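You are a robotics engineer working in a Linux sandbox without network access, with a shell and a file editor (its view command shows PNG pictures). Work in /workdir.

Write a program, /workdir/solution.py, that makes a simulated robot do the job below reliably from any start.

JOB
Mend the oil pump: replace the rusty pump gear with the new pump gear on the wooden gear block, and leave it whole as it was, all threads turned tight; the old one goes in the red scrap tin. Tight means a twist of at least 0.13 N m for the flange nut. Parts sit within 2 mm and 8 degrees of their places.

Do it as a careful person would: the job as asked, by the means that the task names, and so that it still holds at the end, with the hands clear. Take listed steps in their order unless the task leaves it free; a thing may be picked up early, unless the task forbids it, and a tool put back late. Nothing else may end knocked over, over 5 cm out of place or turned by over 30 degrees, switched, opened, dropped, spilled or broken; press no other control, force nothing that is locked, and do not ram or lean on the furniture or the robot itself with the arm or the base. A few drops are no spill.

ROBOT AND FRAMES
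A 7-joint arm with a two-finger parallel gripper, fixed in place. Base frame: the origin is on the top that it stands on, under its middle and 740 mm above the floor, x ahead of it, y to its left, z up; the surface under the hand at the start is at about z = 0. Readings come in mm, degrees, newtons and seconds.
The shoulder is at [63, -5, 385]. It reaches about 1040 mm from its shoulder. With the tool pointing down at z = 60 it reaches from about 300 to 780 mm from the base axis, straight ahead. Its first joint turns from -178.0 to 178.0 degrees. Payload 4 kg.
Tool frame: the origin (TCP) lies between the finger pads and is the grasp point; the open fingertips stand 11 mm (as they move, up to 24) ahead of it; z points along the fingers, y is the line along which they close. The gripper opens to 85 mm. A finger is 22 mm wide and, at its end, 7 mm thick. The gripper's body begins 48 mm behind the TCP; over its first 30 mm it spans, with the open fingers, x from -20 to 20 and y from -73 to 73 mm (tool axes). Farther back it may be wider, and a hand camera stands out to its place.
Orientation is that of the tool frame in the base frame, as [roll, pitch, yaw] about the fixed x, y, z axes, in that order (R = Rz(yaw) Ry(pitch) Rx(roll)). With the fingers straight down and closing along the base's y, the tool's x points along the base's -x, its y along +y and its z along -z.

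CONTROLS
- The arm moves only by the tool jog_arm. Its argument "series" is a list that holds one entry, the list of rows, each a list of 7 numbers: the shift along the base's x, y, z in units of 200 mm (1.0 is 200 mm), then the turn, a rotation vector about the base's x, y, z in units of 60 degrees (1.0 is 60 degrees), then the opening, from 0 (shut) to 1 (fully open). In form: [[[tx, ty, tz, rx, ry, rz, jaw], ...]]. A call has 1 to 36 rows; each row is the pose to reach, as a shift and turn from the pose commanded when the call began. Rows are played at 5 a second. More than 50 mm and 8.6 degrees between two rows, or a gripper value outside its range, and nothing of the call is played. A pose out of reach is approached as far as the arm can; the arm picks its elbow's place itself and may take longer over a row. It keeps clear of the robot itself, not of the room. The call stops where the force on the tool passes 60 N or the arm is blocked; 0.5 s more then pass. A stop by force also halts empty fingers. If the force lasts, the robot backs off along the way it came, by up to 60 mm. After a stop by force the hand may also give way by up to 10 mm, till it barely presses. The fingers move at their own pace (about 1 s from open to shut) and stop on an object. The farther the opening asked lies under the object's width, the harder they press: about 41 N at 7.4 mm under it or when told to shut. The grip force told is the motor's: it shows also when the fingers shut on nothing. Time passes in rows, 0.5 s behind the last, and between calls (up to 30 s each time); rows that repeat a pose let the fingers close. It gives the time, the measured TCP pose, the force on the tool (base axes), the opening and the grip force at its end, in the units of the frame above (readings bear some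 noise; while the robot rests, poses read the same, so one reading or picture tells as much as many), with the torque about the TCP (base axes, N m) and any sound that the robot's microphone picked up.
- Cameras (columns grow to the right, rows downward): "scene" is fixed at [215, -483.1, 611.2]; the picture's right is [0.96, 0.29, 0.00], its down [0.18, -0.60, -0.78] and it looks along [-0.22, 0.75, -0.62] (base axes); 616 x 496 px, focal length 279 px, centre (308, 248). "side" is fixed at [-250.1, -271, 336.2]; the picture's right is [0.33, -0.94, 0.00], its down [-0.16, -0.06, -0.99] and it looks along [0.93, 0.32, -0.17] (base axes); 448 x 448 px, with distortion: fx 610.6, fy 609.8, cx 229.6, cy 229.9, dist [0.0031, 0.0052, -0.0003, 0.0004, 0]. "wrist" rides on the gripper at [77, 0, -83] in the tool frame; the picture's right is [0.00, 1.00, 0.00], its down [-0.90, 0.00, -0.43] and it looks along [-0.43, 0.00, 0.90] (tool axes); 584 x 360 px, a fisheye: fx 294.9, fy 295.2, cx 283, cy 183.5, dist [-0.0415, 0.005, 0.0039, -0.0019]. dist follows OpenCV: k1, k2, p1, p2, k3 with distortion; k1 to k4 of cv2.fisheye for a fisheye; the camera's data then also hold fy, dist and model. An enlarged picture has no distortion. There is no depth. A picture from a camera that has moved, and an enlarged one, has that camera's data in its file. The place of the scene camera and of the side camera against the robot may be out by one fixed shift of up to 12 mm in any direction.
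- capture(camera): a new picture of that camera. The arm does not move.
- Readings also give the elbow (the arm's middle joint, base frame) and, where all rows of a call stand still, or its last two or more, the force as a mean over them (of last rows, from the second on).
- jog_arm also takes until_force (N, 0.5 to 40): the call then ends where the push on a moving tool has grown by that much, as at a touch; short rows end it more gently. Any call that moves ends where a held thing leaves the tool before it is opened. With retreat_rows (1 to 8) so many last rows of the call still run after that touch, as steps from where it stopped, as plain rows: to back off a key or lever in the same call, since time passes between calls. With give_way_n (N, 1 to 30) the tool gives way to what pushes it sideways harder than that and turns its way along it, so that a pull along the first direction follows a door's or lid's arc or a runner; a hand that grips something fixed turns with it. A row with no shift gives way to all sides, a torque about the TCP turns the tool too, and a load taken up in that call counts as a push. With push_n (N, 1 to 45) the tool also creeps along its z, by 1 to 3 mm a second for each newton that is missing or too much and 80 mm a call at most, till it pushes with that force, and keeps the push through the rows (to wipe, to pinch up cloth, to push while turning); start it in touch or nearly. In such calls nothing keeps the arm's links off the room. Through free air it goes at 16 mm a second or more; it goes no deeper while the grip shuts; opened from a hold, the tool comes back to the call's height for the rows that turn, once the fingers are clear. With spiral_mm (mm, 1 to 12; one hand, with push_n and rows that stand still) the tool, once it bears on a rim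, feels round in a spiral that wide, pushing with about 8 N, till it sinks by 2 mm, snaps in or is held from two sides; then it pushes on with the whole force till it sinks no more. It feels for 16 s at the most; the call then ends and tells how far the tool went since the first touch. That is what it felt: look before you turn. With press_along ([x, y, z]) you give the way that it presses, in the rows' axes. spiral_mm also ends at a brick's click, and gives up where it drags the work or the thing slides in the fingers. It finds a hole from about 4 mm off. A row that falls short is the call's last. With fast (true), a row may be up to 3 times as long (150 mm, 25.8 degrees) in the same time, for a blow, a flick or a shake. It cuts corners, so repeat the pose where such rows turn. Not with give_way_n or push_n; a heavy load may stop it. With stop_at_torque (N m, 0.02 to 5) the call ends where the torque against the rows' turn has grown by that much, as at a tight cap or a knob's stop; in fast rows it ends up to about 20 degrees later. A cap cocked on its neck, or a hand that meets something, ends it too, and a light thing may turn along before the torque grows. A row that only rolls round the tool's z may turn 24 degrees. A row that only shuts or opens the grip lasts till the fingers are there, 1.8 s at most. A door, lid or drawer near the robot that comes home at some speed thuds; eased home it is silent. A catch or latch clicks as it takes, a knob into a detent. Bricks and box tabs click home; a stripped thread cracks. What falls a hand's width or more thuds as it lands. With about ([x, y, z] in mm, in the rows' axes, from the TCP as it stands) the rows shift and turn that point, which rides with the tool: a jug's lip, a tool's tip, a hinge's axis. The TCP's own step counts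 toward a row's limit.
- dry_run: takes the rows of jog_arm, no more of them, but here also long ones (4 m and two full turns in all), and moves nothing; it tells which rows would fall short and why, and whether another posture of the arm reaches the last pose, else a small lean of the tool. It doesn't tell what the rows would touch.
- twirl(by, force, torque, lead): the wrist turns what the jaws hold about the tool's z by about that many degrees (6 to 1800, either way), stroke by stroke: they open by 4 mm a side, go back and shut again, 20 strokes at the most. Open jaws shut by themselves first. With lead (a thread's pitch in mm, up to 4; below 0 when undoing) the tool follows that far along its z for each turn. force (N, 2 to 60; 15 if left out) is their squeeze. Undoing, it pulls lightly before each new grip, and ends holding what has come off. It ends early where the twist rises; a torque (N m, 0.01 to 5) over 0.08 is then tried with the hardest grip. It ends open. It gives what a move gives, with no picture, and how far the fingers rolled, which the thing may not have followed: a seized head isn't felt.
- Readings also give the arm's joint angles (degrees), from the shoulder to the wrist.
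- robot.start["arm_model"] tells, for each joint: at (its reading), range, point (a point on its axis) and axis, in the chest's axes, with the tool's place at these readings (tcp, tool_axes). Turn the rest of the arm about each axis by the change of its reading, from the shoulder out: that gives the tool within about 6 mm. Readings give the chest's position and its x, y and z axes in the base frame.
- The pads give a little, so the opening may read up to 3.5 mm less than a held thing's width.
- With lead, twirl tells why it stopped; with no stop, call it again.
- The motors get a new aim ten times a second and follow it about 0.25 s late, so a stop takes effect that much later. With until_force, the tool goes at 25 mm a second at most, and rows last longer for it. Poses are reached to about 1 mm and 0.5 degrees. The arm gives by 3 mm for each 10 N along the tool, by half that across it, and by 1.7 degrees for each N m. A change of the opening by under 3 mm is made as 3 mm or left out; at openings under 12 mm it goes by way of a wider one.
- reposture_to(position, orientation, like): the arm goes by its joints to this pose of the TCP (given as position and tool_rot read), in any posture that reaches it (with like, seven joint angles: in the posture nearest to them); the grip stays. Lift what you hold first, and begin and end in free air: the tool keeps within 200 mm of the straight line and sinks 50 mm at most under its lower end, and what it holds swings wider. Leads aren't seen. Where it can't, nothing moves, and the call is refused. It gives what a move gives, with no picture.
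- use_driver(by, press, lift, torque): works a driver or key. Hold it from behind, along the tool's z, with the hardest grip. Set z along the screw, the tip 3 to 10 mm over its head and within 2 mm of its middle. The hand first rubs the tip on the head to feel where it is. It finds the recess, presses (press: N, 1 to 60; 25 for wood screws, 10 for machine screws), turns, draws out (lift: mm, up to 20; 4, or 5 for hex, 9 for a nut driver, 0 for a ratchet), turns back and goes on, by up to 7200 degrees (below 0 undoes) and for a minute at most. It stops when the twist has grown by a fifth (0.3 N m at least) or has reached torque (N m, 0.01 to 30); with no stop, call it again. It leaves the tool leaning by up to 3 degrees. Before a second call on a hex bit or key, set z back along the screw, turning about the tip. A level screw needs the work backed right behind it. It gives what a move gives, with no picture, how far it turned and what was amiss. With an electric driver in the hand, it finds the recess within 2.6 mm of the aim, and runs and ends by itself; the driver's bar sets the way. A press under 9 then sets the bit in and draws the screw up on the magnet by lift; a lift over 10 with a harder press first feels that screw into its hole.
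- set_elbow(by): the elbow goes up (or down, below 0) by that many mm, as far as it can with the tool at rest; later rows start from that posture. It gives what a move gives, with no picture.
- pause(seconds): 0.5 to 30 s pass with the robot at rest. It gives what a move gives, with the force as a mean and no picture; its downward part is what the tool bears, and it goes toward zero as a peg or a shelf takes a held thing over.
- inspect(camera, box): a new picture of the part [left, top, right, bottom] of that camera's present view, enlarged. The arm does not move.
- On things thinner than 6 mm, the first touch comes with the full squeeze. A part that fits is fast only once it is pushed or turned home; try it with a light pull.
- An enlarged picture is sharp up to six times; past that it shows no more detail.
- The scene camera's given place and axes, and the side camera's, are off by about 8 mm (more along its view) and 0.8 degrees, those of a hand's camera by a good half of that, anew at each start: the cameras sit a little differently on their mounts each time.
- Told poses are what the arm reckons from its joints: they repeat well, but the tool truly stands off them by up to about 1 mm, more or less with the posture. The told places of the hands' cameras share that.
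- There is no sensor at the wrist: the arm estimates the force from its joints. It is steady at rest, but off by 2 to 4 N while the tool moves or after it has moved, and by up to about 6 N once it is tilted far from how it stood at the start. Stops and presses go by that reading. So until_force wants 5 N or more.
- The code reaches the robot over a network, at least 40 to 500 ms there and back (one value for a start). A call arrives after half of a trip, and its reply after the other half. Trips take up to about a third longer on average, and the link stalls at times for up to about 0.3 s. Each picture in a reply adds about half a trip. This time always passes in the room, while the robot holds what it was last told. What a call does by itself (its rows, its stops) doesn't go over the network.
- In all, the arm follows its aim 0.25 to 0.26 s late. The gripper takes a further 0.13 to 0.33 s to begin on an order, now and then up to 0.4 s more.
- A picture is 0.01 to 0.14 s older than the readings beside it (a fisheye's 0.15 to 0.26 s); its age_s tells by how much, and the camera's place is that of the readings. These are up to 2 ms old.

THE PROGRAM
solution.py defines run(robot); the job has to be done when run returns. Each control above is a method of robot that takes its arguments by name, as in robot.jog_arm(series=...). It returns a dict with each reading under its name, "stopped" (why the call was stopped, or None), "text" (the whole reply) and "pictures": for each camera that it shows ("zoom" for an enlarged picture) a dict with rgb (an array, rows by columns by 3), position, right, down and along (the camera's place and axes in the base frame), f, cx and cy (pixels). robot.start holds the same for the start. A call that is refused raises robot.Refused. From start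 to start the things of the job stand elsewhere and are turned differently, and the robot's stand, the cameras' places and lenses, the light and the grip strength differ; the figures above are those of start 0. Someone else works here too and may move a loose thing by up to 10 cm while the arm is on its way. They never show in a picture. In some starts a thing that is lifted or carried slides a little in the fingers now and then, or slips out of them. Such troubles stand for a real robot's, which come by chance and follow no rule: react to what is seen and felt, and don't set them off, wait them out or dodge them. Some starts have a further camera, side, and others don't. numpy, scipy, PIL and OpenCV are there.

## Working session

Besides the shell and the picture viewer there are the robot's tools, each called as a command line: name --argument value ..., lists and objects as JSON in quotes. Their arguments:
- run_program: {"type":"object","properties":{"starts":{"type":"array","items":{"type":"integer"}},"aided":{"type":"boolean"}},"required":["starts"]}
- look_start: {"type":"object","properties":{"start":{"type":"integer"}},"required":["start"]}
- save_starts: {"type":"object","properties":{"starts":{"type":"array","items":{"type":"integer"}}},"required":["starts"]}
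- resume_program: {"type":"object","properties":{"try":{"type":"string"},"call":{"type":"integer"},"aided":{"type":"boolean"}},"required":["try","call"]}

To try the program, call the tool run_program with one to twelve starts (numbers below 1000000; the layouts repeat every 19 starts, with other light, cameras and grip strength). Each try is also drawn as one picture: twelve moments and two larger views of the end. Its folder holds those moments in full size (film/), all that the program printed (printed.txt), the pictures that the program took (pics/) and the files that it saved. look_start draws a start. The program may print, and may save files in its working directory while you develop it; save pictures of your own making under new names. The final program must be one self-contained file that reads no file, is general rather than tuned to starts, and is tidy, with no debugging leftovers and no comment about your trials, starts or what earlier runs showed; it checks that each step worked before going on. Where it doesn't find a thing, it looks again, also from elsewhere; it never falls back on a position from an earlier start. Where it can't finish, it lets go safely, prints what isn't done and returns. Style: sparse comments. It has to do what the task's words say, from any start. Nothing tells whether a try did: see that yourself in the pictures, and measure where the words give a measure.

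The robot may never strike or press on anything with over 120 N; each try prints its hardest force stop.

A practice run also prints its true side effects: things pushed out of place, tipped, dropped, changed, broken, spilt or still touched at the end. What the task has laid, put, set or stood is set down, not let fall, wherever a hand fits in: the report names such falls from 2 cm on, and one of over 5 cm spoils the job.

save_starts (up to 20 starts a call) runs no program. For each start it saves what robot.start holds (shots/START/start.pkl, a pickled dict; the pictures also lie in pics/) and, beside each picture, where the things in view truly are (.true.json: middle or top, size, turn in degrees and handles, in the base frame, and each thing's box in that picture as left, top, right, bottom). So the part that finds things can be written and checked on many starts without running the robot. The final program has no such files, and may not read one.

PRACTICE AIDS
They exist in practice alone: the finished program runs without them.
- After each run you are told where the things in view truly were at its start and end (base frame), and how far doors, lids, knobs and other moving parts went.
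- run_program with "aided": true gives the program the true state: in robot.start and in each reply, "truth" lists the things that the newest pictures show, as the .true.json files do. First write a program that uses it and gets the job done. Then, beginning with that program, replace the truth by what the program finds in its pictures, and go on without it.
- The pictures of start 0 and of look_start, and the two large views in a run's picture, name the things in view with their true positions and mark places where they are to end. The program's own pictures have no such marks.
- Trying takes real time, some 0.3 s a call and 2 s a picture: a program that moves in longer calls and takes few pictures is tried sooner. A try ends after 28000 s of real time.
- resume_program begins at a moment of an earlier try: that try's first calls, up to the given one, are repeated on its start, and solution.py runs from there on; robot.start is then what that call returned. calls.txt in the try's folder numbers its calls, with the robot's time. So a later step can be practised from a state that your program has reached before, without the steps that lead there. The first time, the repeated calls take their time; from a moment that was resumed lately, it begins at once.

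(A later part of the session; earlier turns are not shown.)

```bash
cd /workdir && cat p3_parts.py p5_table.py
```

```text
# ---------------------------------------------------------------- the pump and its parts

STUD_X, GEAR_X = 56.0, 18.0
GEAR_Z, PLATE_Z, COVER_Z, NUT_Z, STUD_TOP = 42.0, 54.5, 57.0, 76.0, 92.0
PITCH = 1.5
LID = rounded(140, 55.8, 16.3)


def base_shape():
    shape = Shape((96, 51), 0, STUD_TOP, 2.5)
    shape.fill(rounded(190, 100, 1), 0, 10)
    shape.ring(rounded(190, 100, 1), 10)
    shape.fill(rounded(140, 50.8, 17), 10, 52)
    shape.ring(rounded(140, 50.8, 17), 10.1)
    for x in (-STUD_X, STUD_X):
        shape.fill(circle(5, x), 52, STUD_TOP)
        shape.ring(circle(3.8, x), STUD_TOP)
    return shape


def add_cover(shape, z):
    shape.fill(LID, z, z + 19)
    shape.ring(LID, z + 19)
    for x in (-GEAR_X, GEAR_X):
        shape.fill(circle(10, x), z + 19, z + 23)
        shape.ring(circle(10, x), z + 23)
        shape.ring(circle(11.4, x), z + 19)
    return shape


def whole_pump_shape():
    shape = add_cover(base_shape(), COVER_Z)
    shape.fill(LID, 52, COVER_Z)
    for x in (-STUD_X, STUD_X):
        shape.fill(circle(10, x), NUT_Z, NUT_Z + 12)
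    return shape


def open_pump_shape():
    shape = base_shape()
    shape.fill(rounded(18, 76, 1), 16, 34)
    for x, y in grid((-83, 83), (-38, 38)):
        shape.fill(circle(7, x, y), 10, 15)
    return shape


def cover_shape():
    shape = add_cover(Shape((71, 29), 0, 23, 2.5), 0)
    shape.ring(LID, 0)
    for side in (-1, 1):
        shape.ring(circle(5.8, side * STUD_X), 0, 19)
        shape.ring(circle(7, side * GEAR_X), 0)
    return shape


def plate_shape():
    shape = Shape((71, 29), -2.5, 2.5, 2.5)
    shape.fill(LID, -2.5, 2.5)
    shape.ring(LID, -2.5, 2.5)
    for x, radius in ((-STUD_X, 5.9), (-GEAR_X, 7.5), (GEAR_X, 7.5), (STUD_X, 5.9)):
        shape.fill(circle(radius, x), -2.5, 2.5, solid=False)
        shape.ring(circle(radius, x), -2.5, 2.5)
    return shape


def nut_shape():
    shape, hexagon = Shape((11, 11), 0, 12, 1.0), circle(9.55, corners=6)
    shape.fill(circle(10.4), 0, 2)
    shape.ring(circle(10.4), 0)
    shape.fill(hexagon, 2, 12)
    shape.ring(hexagon, 12)
    for x, y in hexagon:
        shape.stroke([(x, y, 3), (x, y, 12)])
    shape.fill(circle(5), 0, 12, solid=False)
    shape.ring(circle(5), 0, 12)
    return shape


def gear_teeth():
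    flank = np.array([(12.3, 1.2, 0), (16.5, 1.2, 0), (20.9, 0.2, 0)])
    tooth = np.vstack([flank * (1, -1, 1), flank[::-1], 12.3 * unit(18)])
    return np.vstack([tooth @ spin(a).T for a in range(0, 360, 36)])[:, :2]


def gear_face_shape():
    """The upper end of a gear: all that shows of it in its pocket."""
    shape = Shape((21, 21), -28, 28, 1.5)
    shape.fill(gear_teeth(), -10, 10)
    shape.ring(gear_teeth(), 10)
    shape.cylinder(6.5, 10, 28)
    shape.ring(circle(5.5), 28)
    return shape


def gear_shape():
    shape = gear_face_shape()
    shape.ring(gear_teeth(), -10)
    for a in range(0, 360, 36):
        shape.stroke([20.9 * unit(a) + z * UP for z in (-10, 10)])
    shape.cylinder(6.5, -28, -10)
    shape.ring(circle(5.5), -28)
    shape.ring(circle(6.5), -10, 10)
    return shape


def tin_shape():
    shape = Shape((61, 51), 0, 35, 3.0)
    shape.fill(rounded(121, 101, 10), 0, 35)
    shape.fill(rounded(112, 92, 7), 5, 35, solid=False)
    shape.ring(rounded(120, 100, 10), 34)
    shape.ring(rounded(114, 94, 7), 35)
    return shape


def grounded(shape, R):
    """The pose in which a shape so turned touches the table."""
    return Pose(-(shape.hull @ R[2]).min() * UP, R)


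def tipped(tilts, yaws, rolls=(0,)):
    return [spin(yaw) @ turn((0, tilt, 0)) @ spin(roll) for tilt in tilts for yaw in yaws for roll in rolls]


def attitudes(step, most, rolls):
    """Rotations that lean an axis every way, by up to most degrees, and roll about it."""
    return [turn(tilt * unit(way)) @ spin(roll) for tilt in range(0, most + 1, step) for roll in rolls
            for way in np.linspace(0, 360, max(1, round(360 * unit(tilt)[1] / step)), endpoint=False)]


# tool: the tool's pose in the part's frame; true: the grip holds the part as it is to be fitted
Grip = namedtuple("Grip", "tool width true cost")


class Part:
    """A loose part. Its pose is sure once it has been seen there and not let go or lost since.

    plain: the agreement at which it counts as seen; room: discs of bare table that it needs;
    rests, odd_rests, perches: how it may be turned on the flat, against other things and over its seat;
    stages: the leans from which it does not fall back; anchors: where a makeshift grip may take it.
    """

    def __init__(self, name, shape, pose, seat, grey=True):
        self.name, self.shape, self.pose, self.seat, self.grey = name, shape, pose, seat, grey
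        self.sure = pose is not None
        self.misses = []
        self.size, self.middle = norm(shape.hull).max(), shape.skin[:, 2].mean()
        self.step = np.clip(self.size / 16, 1.3, 3.5)

    def top(self, pose):
        return pose.at(self.shape.hull)[:, 2].max()

    def flipped(self, pose):
        return pose @ Pose(2 * self.middle * UP, turn((180, 0, 0)))

    def facing_up(self, pose):
        """The same pose, told with the upper end up, or else towards the arm, if both ends are alike."""
        return self.flipped(pose) if self.ends_alike and pose.axis @ (UP - 0.25 * unit(heading(pose.p))) < 0 else pose

    def true_grip(self, x, tips, yaw):
        return Grip(Pose(np.array([x, 0, tips + finger_tip(self.width)]), down(yaw)), self.width, True, abs(x))

    def makeshift_grips(self, pose):
        """Grips on a part that lies badly or in a tight spot."""
        for yaw, pitch, bank in itertools.product(self.grip_yaws(pose), range(-45, 46, 15), self.banks):
            R = pose.R.T @ spin(yaw) @ turn((bank, pitch, 0)) @ down(0)
            points = self.shape.skin[::len(self.shape.skin) // 4000 + 1] @ R
            for anchor, side, bite in itertools.product(self.anchors, (0, -6, 6), self.bites):
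                tips = np.asarray(anchor) @ R + (side, 0, bite)
                span = pinch(points - tips)
                if span is not None:
                    width = span[1] - span[0]
                    tool = Pose(R @ (tips + (0, np.mean(span), -finger_tip(width))), R)
                    cost = 2 * lean(-R[:, 2]) + norm(anchor[:2]) + abs(side) + abs(bank) - 2 * bite + width / 2
                    yield Grip(tool, width, False, cost)


def pinch(points):
    """Where pads would stop on points (in tool axes, from the fingertips); None if they would not hold."""
    x, _, z = points.T
    between = points[(np.abs(x) < 12.5) & (z < 1.5)]
    if len(between) < 20 or z[np.abs(x) < 22].min() < -34:
        return None
    span = between[:, 1].min(), between[:, 1].max()
    padded = between[(np.abs(between[:, 0]) < 9.5) & (between[:, 2] < -1.5)]
    contacts = [padded[np.abs(padded[:, 1] - y) < 0.9, ::2] for y in span]
    if min(map(len, contacts)) and norm(contacts[0].mean(0) - contacts[1].mean(0)) < 0.3 * np.ptp(span) < 21:
        return span
    return None


class Lid(Part):
    """The cover or the wear plate, gripped across its width."""
    width, plain, room, stages, facet = 56, 0.48, ((-45, 42), (0, 58), (45, 42)), (0, 15, 57, 90), 90
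    rests = tipped([0], range(0, 180, 5))
    odd_rests = attitudes(15, 60, range(0, 180, 7)) + tipped((75, 90), range(0, 360, 6), (0, 90))
    perches, banks, bites = attitudes(5, 15, [0]), (0, -15, 15, -30, 30), (3, 6, 9, 13, 18)

    def __init__(self, name, shape, seat, tips, ends_alike, grey):
        super().__init__(name, shape, seat, seat, grey)
        self.tips, self.ends_alike = tips, ends_alike
        self.anchors = [(x, y, self.middle) for x in (0, 18, -18, 36, -36, 48, -48) for y in (0, 18, -18)]

    def grips(self, pose):
        return [self.true_grip(x, self.tips, yaw) for x in (0, 10, -10, 20, -20, 30, -30) for yaw in (0, 180)]

    def grip_yaws(self, pose):
        yaw = pose.yaw if abs(pose.R[2, 0]) < 0.7 else heading(pose.R[:, 1]) + 90
        return yaw, yaw + 180


class Round(Part):
    banks, bites, facet = (0,), (1, 3, 5, 7), 1

    def grip_yaws(self, pose):
        return np.arange(0, 360, 30) + (heading(pose.axis) if 10 < lean(pose.axis) < 170 else pose.yaw)


class Gear(Round):
    """Gripped by the upper end of its shaft."""
    width, plain, room, stages, ends_alike = 13, 0.35, ((0, 50),), (0, 53, 90), True
    rests = tipped([0], range(0, 36, 6)) + tipped([53], range(0, 360, 10), [18]) + tipped([90], range(0, 180, 10), [18])
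    odd_rests, perches = attitudes(13, 91, (0, 12, 24)), attitudes(9, 27, (0, 9, 18, 27))
    anchors = [(0, 0, z) for z in (23, 0, -23)] + [15 * unit(a) for a in range(0, 360, 60)]

    def grips(self, pose):
        return [self.true_grip(0, 13, yaw) for yaw in range(0, 360, 18)]


class Nut(Round):
    """Gripped by its hexagon, above the flange."""
    width, plain, room, stages, ends_alike = 17, 0.45, ((0, 38),), (0, 15, 30, 101, 120), False
    rests = tipped((0, 180), range(0, 60, 10)) + tipped([98], range(0, 360, 12), (0, 30))
    odd_rests, perches = attitudes(20, 180, (0, 20, 40)), attitudes(10, 20, (0, 15, 30, 45))
    anchors = [(0, 0, 6)]

    def grips(self, pose):
        return [self.true_grip(0, 4, yaw) for yaw in range(30, 360, 60)]
# ---------------------------------------------------------------- the table

class Survey:
    """Maps of the table, a cell a millimetre, from sets of pictures taken at several places."""

    def __init__(self, looks, centre, half):
        self.looks, self.corner = looks, flat(centre) - (half, half, 0)
        self.cells = np.float32(patch(flat(centre), half, 1))
        textures, tints, seen = map(np.array, zip(*map(self.mosaic, looks)))
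        match = np.zeros(self.cells.shape[:2])
        for a, b in itertools.combinations(textures, 2):
            match = np.maximum(match, blurred(a * b, 6) / np.sqrt(blurred(a * a, 6) * blurred(b * b, 6) + 1e-10))
        # Only what lies in the table's plane looks alike from every place.
        tints -= np.median(tints[seen & (match > 0.8)][::50], axis=0)
        coloured = np.array([norm(tint) > 0.14 for tint in tints])
        self.seen = seen.sum(0) > 1
        self.bare = (match > 0.65) & self.seen & ~(coloured & seen).any(0)
        specks = ndimage.label(~self.bare)[0]
        self.floor = self.bare | (np.bincount(specks.ravel())[specks] < 900)
        self.coloured = ndimage.binary_opening((coloured & seen).sum(0) > 0.6 * seen.sum(0), iterations=2)
        self.red = (red(*np.moveaxis(tints, -1, 0)) & seen).sum(0) > 0.6 * seen.sum(0)

    @cached_property
    def inland(self):
        """How far each cell lies within the table's outline, outside of which there may be a drop or a wall."""
        outline, core = np.zeros(self.floor.shape, np.uint8), np.uint8(depth(self.floor) > 20)
        if core.any():
            cv2.fillConvexPoly(outline, cv2.convexHull(cv2.findNonZero(core)), 1)
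        return depth(np.pad(grown(outline > 0, 20), 1))[1:-1, 1:-1]

    def mosaic(self, views):
        layers, sharpest = np.zeros((*self.cells.shape[:2], 4), np.float32), np.zeros(self.cells.shape[:2])
        for view in views:
            pixels = np.vstack([np.float32(view.project(strip)) for strip in np.array_split(self.cells, 16)])
            scale = view.lens["f"] / view.camera.p[2]
            image = np.log(blurred(view.rgb, scale) + 6)
            grey = image.mean(2)
            layer = np.dstack([grey - blurred(grey, 4 * scale), image - grey[..., None]])
            sharpness = ndimage.minimum_filter(view.shows(pixels), 13) * scale
            layers[sharpness > sharpest] = view.sample(layer, pixels)[sharpness > sharpest]
            sharpest = np.maximum(sharpness, sharpest)
        return layers[..., 0], layers[..., 1:], sharpest > 0

    def index(self, points):
        cells = np.clip(np.round(points - self.corner).astype(int), 0, len(self.cells) - 1)
        return cells[..., 0], cells[..., 1]

    def relief(self, *placed):
        """The heights of shapes at their poses."""
        heights = np.zeros(self.cells.shape[:2], np.float32)
        for shape, pose in placed:
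            points = pose.at(shape.skin)
            np.maximum.at(heights, self.index(points), points[:, 2] + 0.7)
        return ndimage.grey_closing(heights, 3)

    def blobs(self, mask, size, count):
        """The middles of the patches of a mask that are most nearly of that size."""
        merit = blurred(mask, 0.5 * size) - blurred(mask, 1.3 * size)
        peaks = (merit == ndimage.maximum_filter(merit, 31)) & (merit > 0.06)
        return self.cells[peaks][np.argsort(-merit[peaks])[:count]]

    def views_of(self, point, size):
        """From each set, the picture that shows most of a ball."""
        ball = point + box_points((-size, -size, 0), (size, size, 0), size / 2)
        shares = [[(view.shows(view.project(ball)).mean(), view) for view in views] for views in self.looks]
        best = [max(share, key=lambda item: item[0]) for share in shares]
        return [view for share, view in best if share > 0.4]


def hand_points(width):
    """Points of the fingers, the gripper's body, the wrist and the camera (tool frame)."""
    finger = np.vstack([box_points(low, high, 3 if i < 2 else 6) for i, (low, high) in enumerate(finger_boxes(width))])
    return np.vstack([finger, finger * (1, -1, 1), box_points((-22, -73, -78), (22, 73, -48), 8),
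                      box_points((-45, -60, -350), (45, 60, -80), 15), box_points((50, -30, -120), (102, 30, -72), 8)])
```

```bash
cd /workdir && cat p6_bench.py shim.py traced.py tt.sh
```

```text
# ---------------------------------------------------------------- finding things

HIGH, MIDDLE, LOW = 330.0, 220.0, 130.0
Thing = namedtuple("Thing", "shape pose")


class Bench:
    """What is known of the pump, the parts and the table, and the looks that find it out."""

    def __init__(self, robot):
        self.arm = Arm(robot)
        self.eye = Eye(self.arm)
        self.whole, self.body = whole_pump_shape(), open_pump_shape()
        self.tin = Thing(tin_shape(), None)
        self.parts = []
        self.table = self.headroom = None

    def hover(self, point, z, roll=0.0):
        """Bring the open, empty hand over a point, or as near as it reaches."""
        if self.headroom is not None:
            z = max(z, self.headroom[self.table.index(self.arm.within_reach(flat(point, z)))])
        place = self.arm.within_reach(flat(point, z))
        goal = Pose(place, down(self.arm.bearing(place) + roll))
        self.arm.travel(goal, z, OPEN)
        if self.unwind():
            self.arm.travel(goal, max(z, self.arm.aim.p[2]), OPEN)

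    def unwind(self):
        return self.table is not None and self.arm.unwind(self.arm.bearing(self.pump.p))

    def rolls(self, *angles):
        return sorted(angles, reverse=self.arm.roll(self.arm.aim) > 0)

    def tiles(self, point, z):
        looks = []
        for roll in self.rolls(-60, 0, 60):
            self.hover(point, z, roll)
            looks.append(self.eye.tiles())
        return looks

    def pump_guesses(self, view):
        """Where a picture shows something like the pump on its green base, with a rating."""
        cells = patch(10 * UP, 800, 10)
        cells = cells[view.tinted(cells, green) & (np.abs(self.arm.radius(cells) - 500) < 330)]
        turns = tipped([0], range(0, 180, 6))
        rim = np.c_[circle(1) * (86, 44), np.full(40, 10)]
        found = [search([view], self.whole, turns, patch(flat(centre), 84, 4), most=80)[0]
                 for centre in np.unique(np.round(cells[:, :2] / 120), axis=0) * 120]
        return [(score + 0.5 * view.tinted(pose.at(rim), green).mean(), pose) for score, pose in found]

    def find_pump(self):
        arm = self.arm
        guesses = self.pump_guesses(View(arm.robot.start["pictures"]["scene"])) + self.pump_guesses(self.eye.capture())
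        lookouts = [arm.hub + 480 * unit(arm.bearing(arm.pose.p) + swing) for swing in (0, -35, 35)]
        for _ in range(12):
            score, guess = max(guesses, key=lambda item: item[0], default=(0, None))
            if score > 0.45:
                guesses = [item for item in guesses if norm(item[1].p - guess.p) > 60]
                self.hover(guess.p, HIGH)
                view = self.eye.look(guess.p + 40 * UP, 170)
                pose = search([view], self.whole, tipped([0], range(0, 180, 4)), patch(guess.p, 70, 2.5))[0][1]
                pose = fit([view], self.whole, pose, (10, 10, 10, 1, 1, 5), reach=3)
                if agreement([view], self.whole, pose) > 0.45:
                    return Pose(flat(pose.p), spin(pose.yaw))
            elif lookouts:
                self.hover(lookouts.pop(0), HIGH)
                guesses += self.pump_guesses(self.eye.capture())
        raise Trouble("the pump was not found")

    def take_bearings(self):
        """Measure the pump and the camera's mount, and map the table."""
        pump = self.find_pump()
        looks = self.tiles(pump.p, HIGH)
        views = [self.eye.look(pump.p + 40 * UP, 125)]
        # Opposite rolls tell the camera's offset, shifts at one roll tell its turn.
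        for (x, z), roll in zip(((65, 140), (-65, 140), (0, 180), (-65, 140), (65, 140)), self.rolls(-90, -90, 0, 90, 90)):
            self.hover(pump.at((x, 0, 0)), z, roll)
            views.append(self.eye.look(pump.p + 55 * UP, 115))
        self.pump, self.eye.mount = calibrate(views, self.whole, pump, self.eye.mount)
        if agreement(views, self.whole, self.pump) < 0.5:
            raise Trouble("the pump could not be measured")
        for view in itertools.chain(*looks):
            view.camera = view.told @ self.eye.mount
        self.map_table(looks)

    def map_table(self, looks):
        """Map the table round the pump, and farther along it while there is little room for parts."""
        arm, visited = self.arm, [self.pump.p]
        while True:
            self.table = table = Survey(looks, self.pump.p, 440)
            free = depth(table.floor) * (np.abs(arm.radius(table.cells) - 480) < 185)
            away = np.min([norm(table.cells - place) for place in visited], 0)
            merit = (np.minimum(away, 260) + free) * (free > 30) * (away > 100) * (table.inland > 125)
            if (free > 65).sum() > 30000 or len(visited) > 2 or not merit.any():
                break
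            visited.append(flat(table.cells.reshape(-1, 3)[merit.argmax()]))
            looks = looks + self.tiles(visited[-1], HIGH)
        self.fixed = table.relief((self.body, self.pump))
        self.find_tin(*table.blobs(table.red, 60, 2))
        known = ndimage.maximum_filter(ndimage.binary_fill_holes(self.fixed + table.relief(self.tin) > 0), 25)
        clutter = ndimage.binary_fill_holes(table.coloured & ~known)
        # Wide stretches that are neither table nor low things may rise steeply, as the leaflet does.
        beyond = grown(~grown(depth(table.floor | known | clutter) > 14, 14 + 35), 35)
        self.clutter, self.inland = clutter & ~beyond, np.minimum(depth(~beyond), table.inland)
        self.walls = np.float32(np.minimum(2 * depth(beyond), 270) * (arm.radius(table.cells) > 300))
        self.headroom = ndimage.maximum_filter(self.walls, 201) - 45

    def surveys(self, near):
        yield Survey(self.tiles(near, MIDDLE), near, 230)
        yield Survey(self.tiles(self.pump.p, HIGH), self.pump.p, 360)
        for side in (1, -1):
            centre = self.arm.hub + 480 * unit(self.arm.bearing(self.pump.p) + 25 * side)
            yield Survey(self.tiles(centre, HIGH), centre, 320)

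    def see_tin(self, guess):
        """Measure the tin near a guess; False if it is not there."""
        view, shape = self.eye.look(guess + 20 * UP, 150), self.tin.shape
        _, pose = search([view], shape, tipped([0], range(0, 180, 4)), patch(guess, 45, 2))[0]
        floor = pose.at(box_points((-50, -40, 10), (50, 40, 10), 10))
        if view.tinted(floor, red).sum() < max(0.7 * view.shows(view.project(floor)).sum(), 20):
            return False
        self.tin = Thing(shape, pose)
        return True

    def find_tin(self, *guesses):
        blobs = (guess for survey in self.surveys(self.pump.p) for guess in survey.blobs(survey.red, 60, 2))
        for guess in itertools.chain(guesses, blobs):
            self.hover(guess, MIDDLE)
            if self.see_tin(guess):
                return
        raise Trouble("the scrap tin was not found")

    def others(self, part):
        return [other for other in self.parts if other is not part and other.pose is not None]

    def heights(self, part, clutter=40):
        """The heights of all that may be in the way of a part."""
        things = self.table.relief(self.tin, *[(other.shape, other.pose) for other in self.others(part)])
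        return np.maximum.reduce([self.fixed, self.walls, things, np.float32(clutter) * self.clutter])

    def screen(self, part, views):
        """Tell the views what may stand before a part; returns those heights."""
        heights = self.heights(part, clutter=20)
        for view in views:
            view.height_at = lambda points: heights[self.table.index(points)]
        return heights

    def rate(self, part, views, pose):
        """How likely the pictures show this part, and no other, at a pose."""
        taken = any(other.shape is part.shape and norm(other.pose.p - pose.p) < 12 for other in self.others(part))
        mirage = sum(norm(miss - pose.p) < 8 for miss in part.misses) > 1
        off_colour = all((view.vividness(pose.at(part.shape.skin[::20])) < 0.25) != part.grey for view in views)
        odds = 0.9 if lean(pose.axis) > 150 and not part.ends_alike else 1.0
        return (0.0 if taken or mirage or off_colour else odds * agreement(views, part.shape, pose)), pose

    def matches(self, part, views, places, turns, heights):
        """Poses at which pictures may show a part that rests on what lies at those places, best first."""
        cells, found = np.ravel_multi_index(self.table.index(places), heights.shape), []
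        for R in turns:
            probes = part.shape.skin[::len(part.shape.skin) // 300] @ R.T
            under = heights.take(cells[..., None] + probes[:, :2].round().astype(int) @ (len(heights), 1), mode="clip")
            places[..., 2] = (under - np.float32(probes[:, 2])).max(2)
            found += search(views, part.shape, [R], places, most=70)
        return [pose for _, pose in best_of(found)]

    def strange_spots(self, part, survey):
        """Where a survey shows something unknown on the bare table or on the wooden things."""
        cells = self.table.index(survey.cells)
        known = ndimage.maximum_filter(self.heights(part), 17)[cells] > 0
        on_wood = ndimage.minimum_filter(self.clutter & self.table.coloured, 9)[cells] & ~survey.coloured
        strange = survey.seen & ((~survey.bare & ~known) | on_wood) & (np.abs(self.arm.radius(survey.cells) - 480) < 300)
        spots = survey.blobs(strange, min(part.size, 45), 9)
        busy = blurred(~survey.bare & ~known, 2 * part.size + 15)[survey.index(spots)]
        return [(spot, np.clip(part.size, 22, 36)) for spot in spots[np.argsort(busy > 0.4, kind="stable")[:5]]]

    def nooks(self, survey, near):
        """Where a part that was dropped near a point would not stand out: on and between other things."""
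        spots = patch(flat(near), 140, 70).reshape(-1, 3)
        busy = ndimage.uniform_filter(np.float32(~survey.bare), 71)[survey.index(spots)] > 0.1
        return [(spot, 36) for spot in spots[busy & (norm(spots - flat(near)) < 165) & (self.walls[self.table.index(spots)] < 70)]]

    def guesses(self, part, survey, spots, turns):
        """The likeliest pose of a part at each spot of a survey, with its score, best first."""
        heights, found = self.screen(part, itertools.chain(*survey.looks)), []
        for centre, half in spots:
            views = survey.views_of(centre, part.size + 15)
            if views:
                poses = self.matches(part, views, patch(centre, half, part.step), turns, heights)[:3]
                found += best_of([self.rate(part, views, fit(views, part.shape, pose, (4, 4, 4, 6, 6, 6), reach=2.5))
                                  for pose in poses], 1)
        return best_of(found)

    def near_poses(self, part, views, guess):
        """Ever wider sets of poses round a guess."""
        heights, around = self.screen(part, views), patch(guess.p, 20, part.step)
        yield [guess]
        poses = self.matches(part, views, around, part.rests, heights)[:4]
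        if norm(flat(guess.p - part.seat.p)) < 40:
            places = stack(patch(part.seat.p, 6, 1.5), np.arange(0, part.size + 10, 3)[:16])
            poses += [pose for _, pose in search(views, part.shape, [R @ part.seat.R for R in part.perches], places)[:4]]
        yield poses
        yield self.matches(part, views, around, part.rests, self.fixed)[:3]
        yield self.matches(part, views, around, part.odd_rests, heights)[:8]

    def examine(self, part, guess):
        """Look for a part close to a guess, from two sides that the pump does not hide."""
        views, found = [], []
        aside = flat(guess.p - self.pump.at((np.clip(self.pump.inv.at(guess.p)[0], -50, 50), 0, 0)))
        aside *= np.interp(norm(aside), (20, 30, 60, 110), (0, 1.6, 0.8, 0)) * (guess.p[2] < 45)
        for roll in self.rolls(-55, 55):
            self.hover(guess.p + aside, max(LOW, part.top(guess) + 45), roll)
            views.append(self.eye.look(guess.p, part.size + 28))
        for poses in self.near_poses(part, views, guess):
            poses = [fit(views, part.shape, pose, (5, 5, 5, 8, 8, 8), reach=part.step + 0.5) for pose in poses]
            poses += [part.flipped(pose) for pose in poses if not part.ends_alike]
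            found += [self.rate(part, views, fit(views, part.shape, pose, (3, 3, 3, 5, 5, 5))) for pose in poses]
            score, pose = best_of(found)[0]
            if score > 1.3 * part.plain:
                break
        if score < part.plain:
            return False
        pose = part.facing_up(pose)
        if isinstance(part, Lid) and abs(wrap(pose.yaw - part.pose.yaw)) > 90:
            pose = Pose(pose.p, pose.R @ spin(180))
        part.pose, part.sure = pose, True
        return True

    def hunt(self, part, near):
        """Find a part whose place is not sure; near is where it was last known to be."""
        if norm(flat(near - self.tin.pose.p)) < 150:
            self.find_tin(self.tin.pose.p)
        if self.examine(part, part.pose):
            return
        if 15 < norm(flat(part.pose.p - part.seat.p)) < 80 and self.examine(part, part.seat.shifted(15 * UP)):
            return
        for survey in self.surveys(near):
            spots, tried = (self.strange_spots(part, survey), self.nooks(survey, near)), []
            for turns, some in itertools.product((part.rests, part.odd_rests), spots):
                for score, guess in self.guesses(part, survey, some, turns)[:3]:
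                    if score > 0.7 * part.plain and all(norm(guess.p - place) > 10 for place in tried):
                        if self.examine(part, guess):
                            return
                        tried.append(guess.p)
        if not part.misses:
            raise Trouble(f"the {part.name} was not found")
        part.misses = []
        self.hunt(part, near)


# ======== development shim
import pickle as _pk, sys as _sys, time as _time, traceback as _tb
def _fmt(x):
    if isinstance(x,Pose):
        if x.R[2,2]<-0.3 and abs(x.p[2])<1000 and not getattr(x,'part',0): t,y=tilt_and_yaw(x.R); return 'T(%.1f %.1f %.1f y%.0f l%.0f)'%(*x.p,y,norm(t))
        return 'P(%.1f %.1f %.1f y%.1f l%.0f)'%(*x.p,x.yaw,lean(x.axis))
    if isinstance(x,(float,np.floating)): return '%.2f'%x
    if isinstance(x,np.ndarray): return str(x.round(1).tolist()) if x.size<5 else 'arr'
    if isinstance(x,(list,tuple)): return '['+' '.join(map(_fmt,x))+']' if len(x)<5 else 'list%d'%len(x)
    if hasattr(x,'name'): return x.name
    return str(x) if isinstance(x,(int,str,bool,np.bool_,np.integer,type(None))) else type(x).__name__
class _Log:
    def __init__(s,robot): s.r=robot; s.start=robot.start; s.Refused=robot.Refused; s.L=[s.pack('start',{},robot.start)]; s.t=0; s.truth=robot.start.get('truth')
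    def pack(s,name,kw,r):
        r=dict(r)
        if r.get('pictures'): r['pictures']={k:dict(v,rgb=cv2.imencode('.png',v['rgb'])[1]) for k,v in r['pictures'].items()}
        return (name,kw,r,[f.name for f in _tb.extract_stack()[:-2] if f.name[0] not in '_<'][-6:])
    def __getattr__(s,name):
        def _f(**kw):
            r=getattr(s.r,name)(**kw); s.L.append(s.pack(name,kw,r)); s.t=r.get('time',s.t)
            if r.get('stopped') or r.get('heard') or name=='twirl' or 'spiral_mm' in kw:
                _say('  !',name,str(r.get('stopped')).split(';')[0].split(': ',1)[-1].replace('the force on the tool changed by as much as was asked','touch')[:70].replace('touch for','touch'),r.get('heard') or '',r.get('position'),'w',r.get('width'),'F',r.get('wrist_force'),[(k,v) for k,v in r.items() if k not in _STD and not k.startswith(('joints allow','stopped in'))] or '')
            return r
        return _f
_STD=('stopped','text','time','position','tool_rot','wrist_force','mean force','torque','width','grasp_force','joint angles','elbow','chest position','chest axes','truth','pictures','heard')
_depth=[0]; _out=[None]; _robot=[None]
def _say(*a): print('%d %.0f'%(len(_robot[0].L)-1,_robot[0].t),' '*_depth[0]+' '.join(x if isinstance(x,str) else _fmt(x) if not isinstance(x,list) else str(x) for x in a),file=_out[0],flush=True)
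def _wrap(owner,name,enter):
    f=owner[name] if isinstance(owner,dict) else getattr(owner,name); k=0 if isinstance(owner,dict) else 1
    def _g(*a,**kw):
        args=' '.join(_fmt(x) for x in a[k:]) if k else ''
        if enter: _say(name,args)
        _depth[0]+=1; t=_time.process_time()
        try: r=f(*a,**kw)
        except Exception as e: _depth[0]-=1; _say(name,'raised',repr(e)); raise
        _depth[0]-=1; t=_time.process_time()-t
        if not enter or r is not None: _say(name,'' if enter else args,'->',_fmt(r),'cpu%.0f'%t if t>3 else '')
        return r
    if isinstance(owner,dict): owner[name]=_g
    else: setattr(owner,name,_g)
exec(TRACED)
_run=run
def run(robot,out='trace.txt'):
    _out[0]=open(out,'w') if out else _sys.stdout; log=_robot[0]=_Log(robot)
    try: _run(log)
    except Exception: _tb.print_exc(file=_out[0]); print('EXCEPTION')
    finally:
        if out: _pk.dump(log.L,open('log.pkl','wb')); _out[0].flush()
for n in ('calibrate',): _wrap(globals(),n,False)
_agree=agreement
def agreement(v,s,p):
    r=_agree(v,s,p)
    if _sys._getframe(1).f_code.co_name in('confirm','check_hold','read_nut','read_gears','find_pump','take_bearings'): _notes.append('%.2f'%r)
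    return r
_notes=[]
_rate=Bench.rate
def _r2(s,*a):
    r=_rate(s,*a); _notes[:]=['%.2f'%max([r[0]]+[float(x) for x in _notes])]; return r
Bench.rate=_r2
def _tr(part):
    L=_robot[0].L; key={'flange nut':'flange nut','pump cover':'pump cover','wear plate':'wear plate'}.get(part.name,'rusty' if 'rusty' in part.name else 'pump gear')
    for e in L[::-1]:
        if e[2].get('pictures'):
            c=[t for t in e[2].get('truth') or [] if key in t['name'] and (key!='pump gear' or 'rusty' not in t['name'])]
            if part.pose is not None: c.sort(key=lambda t:norm(np.array(t['centre'])-part.pose.p))
            return ' '.join('true(%d %d %d y%d l%d)'%(*t['centre'],t['yaw'],t['tilt']) for t in c[:1 if part.sure else 2])
def _after(owner,name,what):
    f=getattr(owner,name)
    def _h(s,*a,**k):
        _notes.clear(); r=f(s,*a,**k); _say(name,*what(s,r,*a),*_notes); return r
    setattr(owner,name,_h)
_after(Bench,'examine',lambda s,r,p,g:(g,r,p.pose,_tr(p)))
_after(Bench,'guesses',lambda s,r,p,sv,sp,t:(len(sp),len(t),*sum([[a,b] for a,b in r[:3]],[])))
_after(Bench,'see_tin',lambda s,r,g:(r,s.tin.pose))
_after(Hand,'confirm',lambda s,r,p:(r,p.pose,_tr(p)))
_after(Hand,'check_hold',lambda s,r:(s.held.p,'lean',lean(-s.held.axis),'yaw',s.held.yaw))
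_after(Hand,'choose_grip',lambda s,r,p,f:(p.pose@r[0].tool,r[0].true,'w%.0f'%r[0].width,'o%.0f'%r[1]) if r else (r,))
_after(Job,'read_nut',lambda s,r,p:(r,p.pose,_tr(p)))
_after(Job,'read_gears',lambda s,r:sum([list(x) for x in r],[]))
for n in ('find_pump','hunt'): _wrap(Bench,n,n=='hunt')
_after(Bench,'tiles',lambda s,r,p,z:(p,z))
_after(Bench,'map_table',lambda s,r,l:(len(s.table.looks),int((ndimage.distance_transform_edt(s.table.floor)*(np.abs(s.arm.radius(s.table.cells)-480)<185)>65).sum())))
for n in ('transfer','right','insert','lose','shove'): _wrap(Hand,n,True)
_wrap(Hand,'set_down',False)
for n in ('undo_nut','do_up_nut'): _wrap(Job,n,True)


_play=Arm.play; _rng=[None,0]
def _faulty(s,poses,jaw=None,**g):
    if _rng[0] is None: _rng[0]=np.random.default_rng(int(abs(s.robot.start['pictures']['scene']['rgb'].astype(int).sum()))+SEED)
    names=[f.name for f in _tb.extract_stack()]
    if FAULT and s.held_width and 'carry' in names and len(poses)>3 and _rng[1]<MOST:
        job=[f for f in _frames() if isinstance(f,Hand)][0]
        if _rng[0].random()<FAULT.get(type(job.part).__name__,0):
            k=int(_rng[0].integers(1,min(len(poses),33))); w=s.held_width; s.held_width=None; _rng[1]+=1
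            P=(poses+poses[-1:]*3)[:k+2]; _play(s,P,[0]*(k-1)+[min(w+16,85)]*3); _say('  FAULT row',k,'of',len(poses),P[k]); raise Slipped
    return _play(s,poses,jaw,**g)
def _frames():
    f=_sys._getframe()
    while f: yield f.f_locals.get('self'); f=f.f_back
Arm.play=_faulty
#!/bin/bash
# tt.sh run first_call [last_call]
awk -v a=${2:-0} -v b=${3:-99999} '($1+0>=a && $1+0<=b) || $1 !~ /^[0-9]+$/' runs/$1/trace.txt | grep -v -E "${X:-^$}" | sed -E -e 's/^([0-9]+) [0-9]+ /\1 /' -e 's/\.0\b//g' -e 's/ method//' -e 's/, / /g' -e 's/ +$//' -e 's/ jog_arm//' -e 's/  +/  /g' -e 's/ F \[[^]]*\]//' -e 's/ w ([0-9]+\.[0-9])0/ w\1/' -e "s/\[\('the tool went since the first touch'/went/" | cut -c1-${W:-200}
```

```bash
cd /workdir && cat p2_vision.py; cat t23.py; cat t24.py; cat moved.py; ls runs; df -h /workdir | tail -1
```

```text
# ---------------------------------------------------------------- shapes

def circle(radius, x=0.0, y=0.0, corners=40, start=0.0):
    a = np.radians(start + np.arange(corners) * 360 / corners)
    return np.column_stack([x + radius * np.cos(a), y + radius * np.sin(a)])


def rounded(length, width, radius):
    a = np.radians(np.linspace(0, 90, 7))
    quarter = np.column_stack([length / 2 + radius * (np.cos(a) - 1), width / 2 + radius * (np.sin(a) - 1)])
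    return np.vstack([quarter, quarter[::-1] * [-1, 1], -quarter, quarter[::-1] * [1, -1]])


class Shape:
    """A solid made of prisms, with the edges that a camera sees of it."""
    CELL = 0.5

    def __init__(self, half, low, high, spacing):
        self.corner = np.array([-half[0] - 1.0, -half[1] - 1.0, low - 1.0])
        size = np.array([2 * half[0], 2 * half[1], high - low]) + 2
        self.solid = np.zeros(np.ceil(size / self.CELL).astype(int), bool)
        self.spacing = spacing
        self.points, self.tangents = np.zeros((0, 3)), np.zeros((0, 3))
        self.cylinders = []
        self.hull = np.zeros((0, 3))

    def fill(self, outline, z0, z1, solid=True):
        mask = np.zeros(self.solid.shape[:2], np.uint8)
        cells = (outline - self.corner[:2]) / self.CELL - 0.5
        cv2.fillPoly(mask, [np.round(cells[:, ::-1] * 16).astype(np.int32)], 1, shift=4)
        mask = (cv2.erode if solid else cv2.dilate)(mask, np.ones((3, 3), np.uint8))
        k0, k1 = ((np.array([z0 + 0.4, z1 - 0.4]) - self.corner[2]) / self.CELL).round().astype(int)
        self.solid[mask > 0, max(k0 - 2 * (not solid), 0):k1 + 2 * (not solid)] = solid
        if solid:
            self.hull = np.vstack([self.hull] + [np.c_[outline, np.full(len(outline), z)] for z in (z0, z1)])

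    @cached_property
    def skin(self):
        coarse = self.solid[::2, ::2, ::2]
        return (np.argwhere(coarse & ~ndimage.binary_erosion(coarse)) * 2 + 0.5) * self.CELL + self.corner

    def stroke(self, path):
        path = np.asarray(path, float)
        steps = np.diff(path, axis=0)
        ends = np.r_[0, np.cumsum(norm(steps))]
        count = max(1, round(ends[-1] / self.spacing))
        along = (np.arange(count) + 0.5) * ends[-1] / count
        i = np.searchsorted(ends, along) - 1
        tangents = steps[i] / norm(steps[i])[:, None]
        self.points = np.vstack([self.points, path[i] + tangents * (along - ends[i])[:, None]])
        self.tangents = np.vstack([self.tangents, tangents])

    def ring(self, outline, *heights):
        for z in heights:
            self.stroke([(x, y, z) for x, y in np.vstack([outline, outline[:1]])])

    def cylinder(self, radius, z0, z1, x=0.0):
        self.fill(circle(radius, x), z0, z1)
        self.cylinders.append((x, radius, np.arange(z0 + 1, z1 - 0.5, self.spacing)))

    def edges(self, eye, most):
        """Edge points and their directions that are in sight from eye (own frame)."""
        points, tangents = [self.points], [self.tangents]
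        for x, radius, heights in self.cylinders:
            d = eye[:2] - (x, 0)
            if norm(d) > 3 * radius:
                for side in (-1, 1):
                    foot = radius * unit(heading(d) + side * np.degrees(np.arccos(radius / norm(d)))) + (x, 0, 0)
                    points.append(foot + heights[:, None] * UP)
                    tangents.append(np.tile(UP, (len(heights), 1)))
        some = slice(None, None, len(self.points) // (2 * most) + 1)
        points, tangents = np.vstack(points)[some], np.vstack(tangents)[some]
        rays = (eye - points) / norm(eye - points)[:, None]
        probes = points[:, None] + rays[:, None] * (0.8 + np.arange(30) ** 1.22)[:, None]
        cells = np.clip(((probes - self.corner) / self.CELL).astype(int), 0, np.array(self.solid.shape) - 1)
        seen = ~self.solid[cells[..., 0], cells[..., 1], cells[..., 2]].any(1)
        seen &= np.abs((rays * tangents).sum(1)) < 0.96
        return points[seen], tangents[seen]


# ---------------------------------------------------------------- pictures

def finger_tip(width):
    """How far the fingertips stand ahead of the TCP."""
    return 24.3 - 57.15 * (1 - np.sqrt(1 - (width / 114.3 - 0.103) ** 2))


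def finger_boxes(width):
    """Boxes (tool frame) round the pad, the finger and the links on the +y side."""
    y, z = width / 2, finger_tip(width)
    return [((-11, y, z - 38), (11, y + 7, z)),
            ((-8, y + 7, z - 45), (8, y + 15, z - 3)),
            ((-20, y, z - 60), (20, y + 30, z - 36)),
            ((-20, min(y, 12), -85), (20, max(y + 32, 62), z - 55))]


class View:
    """A picture with its camera and its field of edge directions."""

    def __init__(self, picture, mount=None, tool=None, width=None):
        self.rgb = np.asarray(picture["rgb"])
        self.lens = {k: v for k, v in picture.items() if k != "rgb"}
        axes = np.column_stack([picture["right"], picture["down"], picture["along"]])
        self.told = Pose(np.array(picture["position"], float) if tool is None else tool.p,
                         Rotation.from_matrix(axes).as_matrix())
        self.camera = self.told if mount is None else self.told @ mount
        self.clear = np.ones(self.rgb.shape[:2], np.uint8)
        if tool is not None:
            self.hide_fingers(tool, width)
        self.height_at = None

    def hide_fingers(self, tool, width):
        for (low, high), side in itertools.product(finger_boxes(width), (1, -1)):
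            pixels = self.project(tool.at(box_points(low, high, 15) * (1, side, 1)))
            cv2.fillConvexPoly(self.clear, cv2.convexHull(np.clip(pixels, -5000, 5000).astype(np.int32)), 0)
        self.clear = cv2.erode(self.clear, np.ones((9, 9), np.uint8))

    def project(self, points):
        return np.stack(lens_pixels(self.lens, *np.moveaxis(self.camera.inv.at(points), -1, 0)), -1)

    def scale(self, point):
        """Pixels per mm at a point."""
        return self.lens["f"] / max(self.camera.inv.at(point)[2], 20.0)

    def sample(self, image, pixels):
        table = np.atleast_2d(pixels).astype(np.float32)
        values = cv2.remap(image, table.reshape(-1, *table.shape[-2:]), None, cv2.INTER_LINEAR)
        return values.reshape(pixels.shape[:-1] + image.shape[2:])

    def shows(self, pixels):
        h, w = self.clear.shape
        u, v = np.moveaxis(np.clip(pixels, -1, 9999).round().astype(int), -1, 0)
        return (u > 2) & (v > 2) & (u < w - 3) & (v < h - 3) & (self.clear[v.clip(0, h - 1), u.clip(0, w - 1)] > 0)

    def sees(self, points):
        """Which points are in the picture with nothing known before them."""
        seen = self.shows(self.project(points))
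        if self.height_at:
            rays = points[:, None] + (self.camera.p - points)[:, None] * np.geomspace(0.015, 0.6, 16)[:, None]
            seen &= (self.height_at(rays) < rays[..., 2] + 1.5).all(1)
        return seen

    @lru_cache(maxsize=7)
    def tensor(self):
        image = blurred(np.log(np.float32(self.rgb) + 25), 1.0)
        gx, gy = (cv2.Sobel(image, cv2.CV_32F, *d, scale=1 / 8) for d in ((1, 0), (0, 1)))
        return np.dstack([(gx * gx - gy * gy).sum(2), 2 * (gx * gy).sum(2), (gx * gx + gy * gy).sum(2)]) * self.clear[..., None]

    @lru_cache(maxsize=19)
    def field(self, blur):
        """Edge direction as a double-angle vector whose length saturates at 1."""
        tensor = blurred(self.tensor(), blur)
        power = tensor[..., 2]
        floor = 2 * np.median(power[self.clear > 0]) + 0.024 * np.sqrt(blurred(power, 2 * blur + 3))
        return tensor[..., :2] / (power + floor + 1e-5)[..., None]

    def field_at(self, point, blur):
        """The field, blurred by so many mm at a point."""
        return self.field(max(1.0, round(2 * blur * self.scale(point)) / 2))

    def outline(self, shape, pose, most=1000):
        """Edge points of a shape at a pose: place, pixel and normal in the picture."""
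        points, tangents = shape.edges(pose.inv.at(self.camera.p), most)
        points = pose.at(points)
        pixels = self.project(points)
        along = self.project(points + 0.2 * tangents @ pose.R.T) - pixels
        return points, pixels, along[:, ::-1] * (-1, 1) / (norm(along)[:, None] + 1e-9)

    @lru_cache(maxsize=6)
    def colours(self):
        """Colours with the cast of the light taken out, as logarithms."""
        image = np.log(blurred(self.rgb, 0.8) + 6)
        tint = image - image.mean(2, keepdims=True)
        lit = (self.clear > 0) & (image.mean(2) > 3.6)
        return image - np.median(tint[lit] if lit.any() else tint[0], axis=0)

    def vividness(self, points):
        colours = self.sample(self.colours(), self.project(points))
        return np.median(norm(colours - colours.mean(-1, keepdims=True)))

    def tinted(self, points, test):
        """Which points show a colour that passes a test of its red, green and blue logarithms."""
        pixels = self.project(points)
        return test(*np.moveaxis(self.sample(self.colours(), pixels), -1, 0)) & self.shows(pixels)


def green(r, g, b):
    return (g - r > 0.25) & (g > b)


def red(r, g, b):
    return (r - g > 0.55) & (g - b < 0.25)


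def lens_pixels(lens, x, y, z):
    if lens.get("model") == "fisheye":
        r = np.hypot(x, y) + 1e-6
        t = np.arctan2(r, z)
        k = t * (1 + sum(float(c) * t ** (2 * i + 2) for i, c in enumerate(lens["dist"]))) / r
    else:
        k = 1 / np.maximum(z, 1e-3)
    return (x * k * float(lens["f"]) + float(lens["cx"] - 0.5),
            y * k * float(lens.get("fy", lens["f"])) + float(lens["cy"] - 0.5))


def doubled(normals):
    return np.column_stack([normals[:, 0] ** 2 - normals[:, 1] ** 2, 2 * normals[:, 0] * normals[:, 1]])


def leverage(normals):
    """Weights for a field's values along an outline that give little credit to an even grain."""
    weights = doubled(normals) - 0.9 * doubled(normals).mean(0)
    return np.float32(weights / (weights * doubled(normals)).sum(1).mean())


def edge_gaps(view, shape, pose, reach):
    """For each edge point: the gap (mm) to the likeliest edge in the picture, its weight and its gradient."""
    points, pixels, normals = view.outline(shape, pose)
    seen = view.sees(points)
    points, pixels, normals = points[seen], pixels[seen], normals[seen]
    if len(points) < 8:
        return np.zeros((0, 3)), np.zeros((0, 3)), np.zeros(0), np.zeros(0)
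    scale = view.scale(pose.p)
    span = max(2.0, reach * scale)
    steps = np.arange(-np.ceil(2 * span) - 1, np.ceil(2 * span) + 2)
    profile = (view.sample(view.field(1.0), pixels[:, None] + normals[:, None] * steps[:, None])
               * doubled(normals)[:, None]).sum(2)
    left, mid, right = profile[:, :-2], profile[:, 1:-1], profile[:, 2:]
    merit = mid * ((mid >= left) & (mid > right)) * np.exp(-0.5 * (steps[1:-1] / span) ** 2)
    best = np.arange(len(points)), merit.argmax(1)
    bend = np.minimum(left[best] + right[best] - 2 * mid[best], -1e-6)
    gaps = steps[1:-1][best[1]] + np.clip(0.5 * (left[best] - right[best]) / bend, -0.5, 0.5)
    slopes = np.column_stack([((view.project(points + 0.1 * d) - pixels) * normals).sum(1) for d in EYE]) * 10
    return points, slopes / scale, gaps / scale, np.clip(merit[best], 0, 1) ** 2


def agreement(views, shape, pose):
    """How well the pictures bear out a shape at a pose: about 0 for chance, 1 at best."""
    total, count, wanted = 0.0, 0, 0
    for view in views:
        points, pixels, normals = view.outline(shape, pose)
        seen = view.sees(points)
        if seen.any():
            total += (view.sample(view.field_at(pose.p, 0.2), pixels[seen]) * leverage(normals[seen])).sum()
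        count, wanted = count + seen.sum(), wanted + len(seen)
    return total / max(count, 0.4 * wanted, 1)


def patch(centre, half, step, axes=EYE[:2]):
    """A square of points round a centre."""
    offsets = np.arange(-round(half / step), round(half / step) + 1) * step
    return (grid(offsets, offsets) @ axes + centre).reshape(len(offsets), -1, 3)


def stack(places, heights):
    return np.concatenate([places + z * UP for z in heights], axis=1)


def best_of(rated, count=None):
    return sorted(rated, key=lambda item: -item[0])[:count]


def search(views, shape, turns, places, most=140):
    """The likeliest pose of a shape for each turn among a patch of places, with its score; best first."""
    centre, blur = places.mean((0, 1)), 0.6 * norm(np.diff(places[:, 0], axis=0)).min()
    shifts = (places - centre).reshape(-1, 3)
    found = []
    for R in turns:
        pose, total, count = Pose(centre, R), np.zeros(len(shifts)), 1
        for view in views:
            points, _, normals = view.outline(shape, pose, most)
            if len(points):
                local, moved = np.float32(view.camera.inv.at(points)), np.float32(shifts @ view.camera.R)
                pixels = lens_pixels(view.lens, *[moved[:, i, None] + local[:, i] for i in range(3)])
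                field = cv2.remap(view.field_at(centre, blur), *pixels, cv2.INTER_LINEAR)
                total += field.reshape(len(shifts), -1) @ leverage(normals).ravel()
                count += len(points)
        best = total.argmax()
        found.append((total[best] / count, pose.shifted(shifts[best])))
    return best_of(found)


def fit(views, shape, pose, slack, axes=EYE, reach=2.0):
    """Pull a shape's edges onto the pictures; slack: play in mm and degrees along and about axes."""
    start, stiffness = pose, 1 / np.maximum(np.asarray(slack, float), 1e-3) ** 2
    for span in np.geomspace(reach, 0.35, 9):
        moved = np.r_[(pose.p - start.p) @ axes, rotvec(pose.R @ start.R.T) @ axes]
        normal, push = np.diag(stiffness), -stiffness * moved
        for view in views:
            points, slopes, gaps, weights = edge_gaps(view, shape, pose, span)
            rows = np.hstack([slopes @ axes, np.radians(np.cross(points - pose.p, slopes)) @ axes])
            weighted = rows.T * weights / (0.3 + span * span)
            normal, push = normal + weighted @ rows, push + weighted @ gaps
        step = np.linalg.solve(normal, push)
        pose = Pose(pose.p + axes @ step[:3], turn(axes @ step[3:]) @ pose.R)
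    return pose


def calibrate(views, shape, pose, mount):
    """Find an upright shape's place and the hand camera's mount together."""
    nominal = mount
    turns, places = [spin(pose.yaw + a) for a in (-2, 0, 2)], stack(patch(pose.p, 24, 1.5), range(-20, 21, 4))
    seen = np.concatenate([search([view], shape, turns, places)[0][1].p for view in views])
    rows = np.vstack([np.c_[EYE[:, :2], -view.camera.R] for view in views])
    weights = np.ones(len(seen))
    for _ in range(6):
        solution = np.linalg.lstsq(rows * weights[:, None], seen * weights, rcond=None)[0]
        weights = np.repeat(1 / (2 + norm((seen - rows @ solution).reshape(-1, 3))), 3)
    pose, mount = Pose(flat(solution), pose.R), mount @ Pose(solution[2:], EYE)
    stiffness = 1 / np.array([100, 100, 1e-3, 1e-3, 1e-3, 100, 6, 6, 6, 0.6, 0.6, 0.6]) ** 2
    for span in np.geomspace(3, 0.35, 14):
        error = nominal.inv @ mount
        normal, push = np.diag(stiffness), -stiffness * np.r_[np.zeros(6), error.p, rotvec(error.R)]
        for view in views:
            camera = view.camera = view.told @ mount
            points, slopes, gaps, weights = edge_gaps(view, shape, pose, span)
            rows = np.hstack([slopes, np.radians(np.cross(points - pose.p, slopes)), -slopes @ camera.R,
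                              -np.radians(np.cross(points - camera.p, slopes)) @ camera.R])
            weighted = rows.T * weights / (0.3 + span * span)
            normal, push = normal + weighted @ rows, push + weighted @ gaps
        step = np.linalg.solve(normal, push)
        pose, mount = Pose(pose.p + step[:3], spin(step[5]) @ pose.R), mount @ Pose(step[6:9], turn(step[9:]))
    for view in views:
        view.camera = view.told @ mount
    return pose, mount
from t21 import *
def grip(job,part):
    t=time.time(); r=job.hand.choose_grip(part,[]); print(' grip',r and (fmt(part.pose@r[0].tool),round(r[0].width),round(r[0].cost)),round(time.time()-t)); return r
d='020_start13'
j,T=setup(d,150); b=j.bench; c=j.cover
last=[None]
def sd(pose): print(' set_down',fmt(pose),lean(pose.axis).__round__(),'tool',fmt(pose@j.hand.held.inv)); last[0]=pose; return True
j.hand.set_down=sd; j.arm.travel=lambda g,*a: None; j.arm.feel=lambda g,*a: print(' feel',fmt(b.pump.inv@g)) or True; j.arm.fly=lambda *a:None
c.pose=Pose(*pickle.load(open('v/c.pkl','rb')))
for k in range(5):
    print(fmt(c.pose),round(lean(c.pose.axis)))
    g=grip(j,c)
    if not g: j.hand.shove(c); break
    if g[0].true: break
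    j.hand.part,j.hand.held=c,g[0].tool.inv; j.arm.width=g[0].width; j.arm.aim=c.pose@g[0].tool
    t=time.time(); j.hand.right(c); print(' t',round(time.time()-t)); c.pose=last[0]
from gv import *
import time
def grip(job,part):
    t=time.time(); r=job.hand.choose_grip(part,[]); print('   grip',r and (fmt(part.pose@r[0].tool),round(r[0].width),round(r[0].cost),r[0].true),round(time.time()-t),end=''); return r
d='016_start2'; j=bench_of(d); b=j.bench; last=[None]
def sd(pose): print(' -> set_down',fmt(pose),lean(pose.axis).__round__(),'tool',fmt(pose@j.hand.held.inv)); last[0]=pose; return True
j.hand.set_down=sd; j.arm.travel=lambda g,*a: None; j.arm.feel=lambda g,*a: print(' feel',fmt(b.pump.inv@g)) or True; j.arm.fly=lambda *a:None
N=j.nuts[0]; G=j.new
T=lambda part,t,y,r,p: grounded(part.shape,tipped([t],[y],[r])[0]).shifted(p)
def settle(part,pose):
    l=lean(pose.axis); t={'new gear':0 if l<30 else 53 if l<70 else 90,'flange nut':0 if l<45 else 98 if l<130 else 180}[part.name]
    way=heading(pose.axis); R=turn((t-l)*unit(way+90))@pose.R
    return grounded(part.shape,R).shifted(flat(pose.p))
for part,pose in [(G,T(G,90,y,18,(430,330,0))) for y in (30,80,130)]+[(N,T(N,180,70,18,(430,390,0)))]+[(N,T(N,98,y,r,(430,390,0))) for y,r in ((200,0),(30,0),(130,30),(300,30))]:
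    for p in b.parts: p.pose=None
    part.pose=part.facing_up(pose); print(part.name,fmt(pose),round(lean(pose.axis)))
    for k in range(6):
        g=grip(j,part)
        if not g or g[0].true: print(); break
        j.hand.part,j.hand.held=part,g[0].tool.inv; j.arm.width=g[0].width; j.arm.aim=part.pose@g[0].tool; j.hand.right(part)
        part.pose=part.facing_up(settle(part,last[0]))
"""things that moved although not handled"""
import pickle,sys,glob,numpy as np
for d in sorted(glob.glob('runs/'+sys.argv[1]+'*')):
    L=pickle.load(open(d+'/log.pkl','rb')); last={}; out=[]; pos=None
    for i,e in enumerate(L):
        pos=e[2].get('position',pos)
        for t in e[2].get('truth') or []:
            n=t['name']
            if any(k in n for k in('pump gear','flange nut','pump cover','wear plate')) or 'centre' not in t: continue
            c=np.array(t['centre'])
            if n in last and 2<np.linalg.norm(c-last[n][1])<150: out.append('%s %d->%d by %.0f %s %s'%(n,last[n][0],i,np.linalg.norm(c-last[n][1]),e[3][-4:-1],pos))
            last[n]=(i,c)
    if out: print(d,*out[:4],sep='\n  ')
016_start0
016_start1
016_start15
016_start2
016_start3
016_start4
017_start0
017_start5
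018_start10
018_start11
018_start12
018_start5
018_start6
018_start7
018_start8
018_start9
019_start5
020_start13
020_start14
020_start15
020_start16
020_start17
020_start18
020_start2
020_start3
021_start41
021_start53
022_start39
022_start40
022_start46
022_start47
022_start49
022_start50
022_start51
022_start52
022_start53
022_start54
022_start55
022_start56
023_start42
023_start43
023_start44
023_start46
023_start49
023_start50
023_start55
023_start56
024_start56
/dev/vda        252G  4.9G   77G   7% /
```

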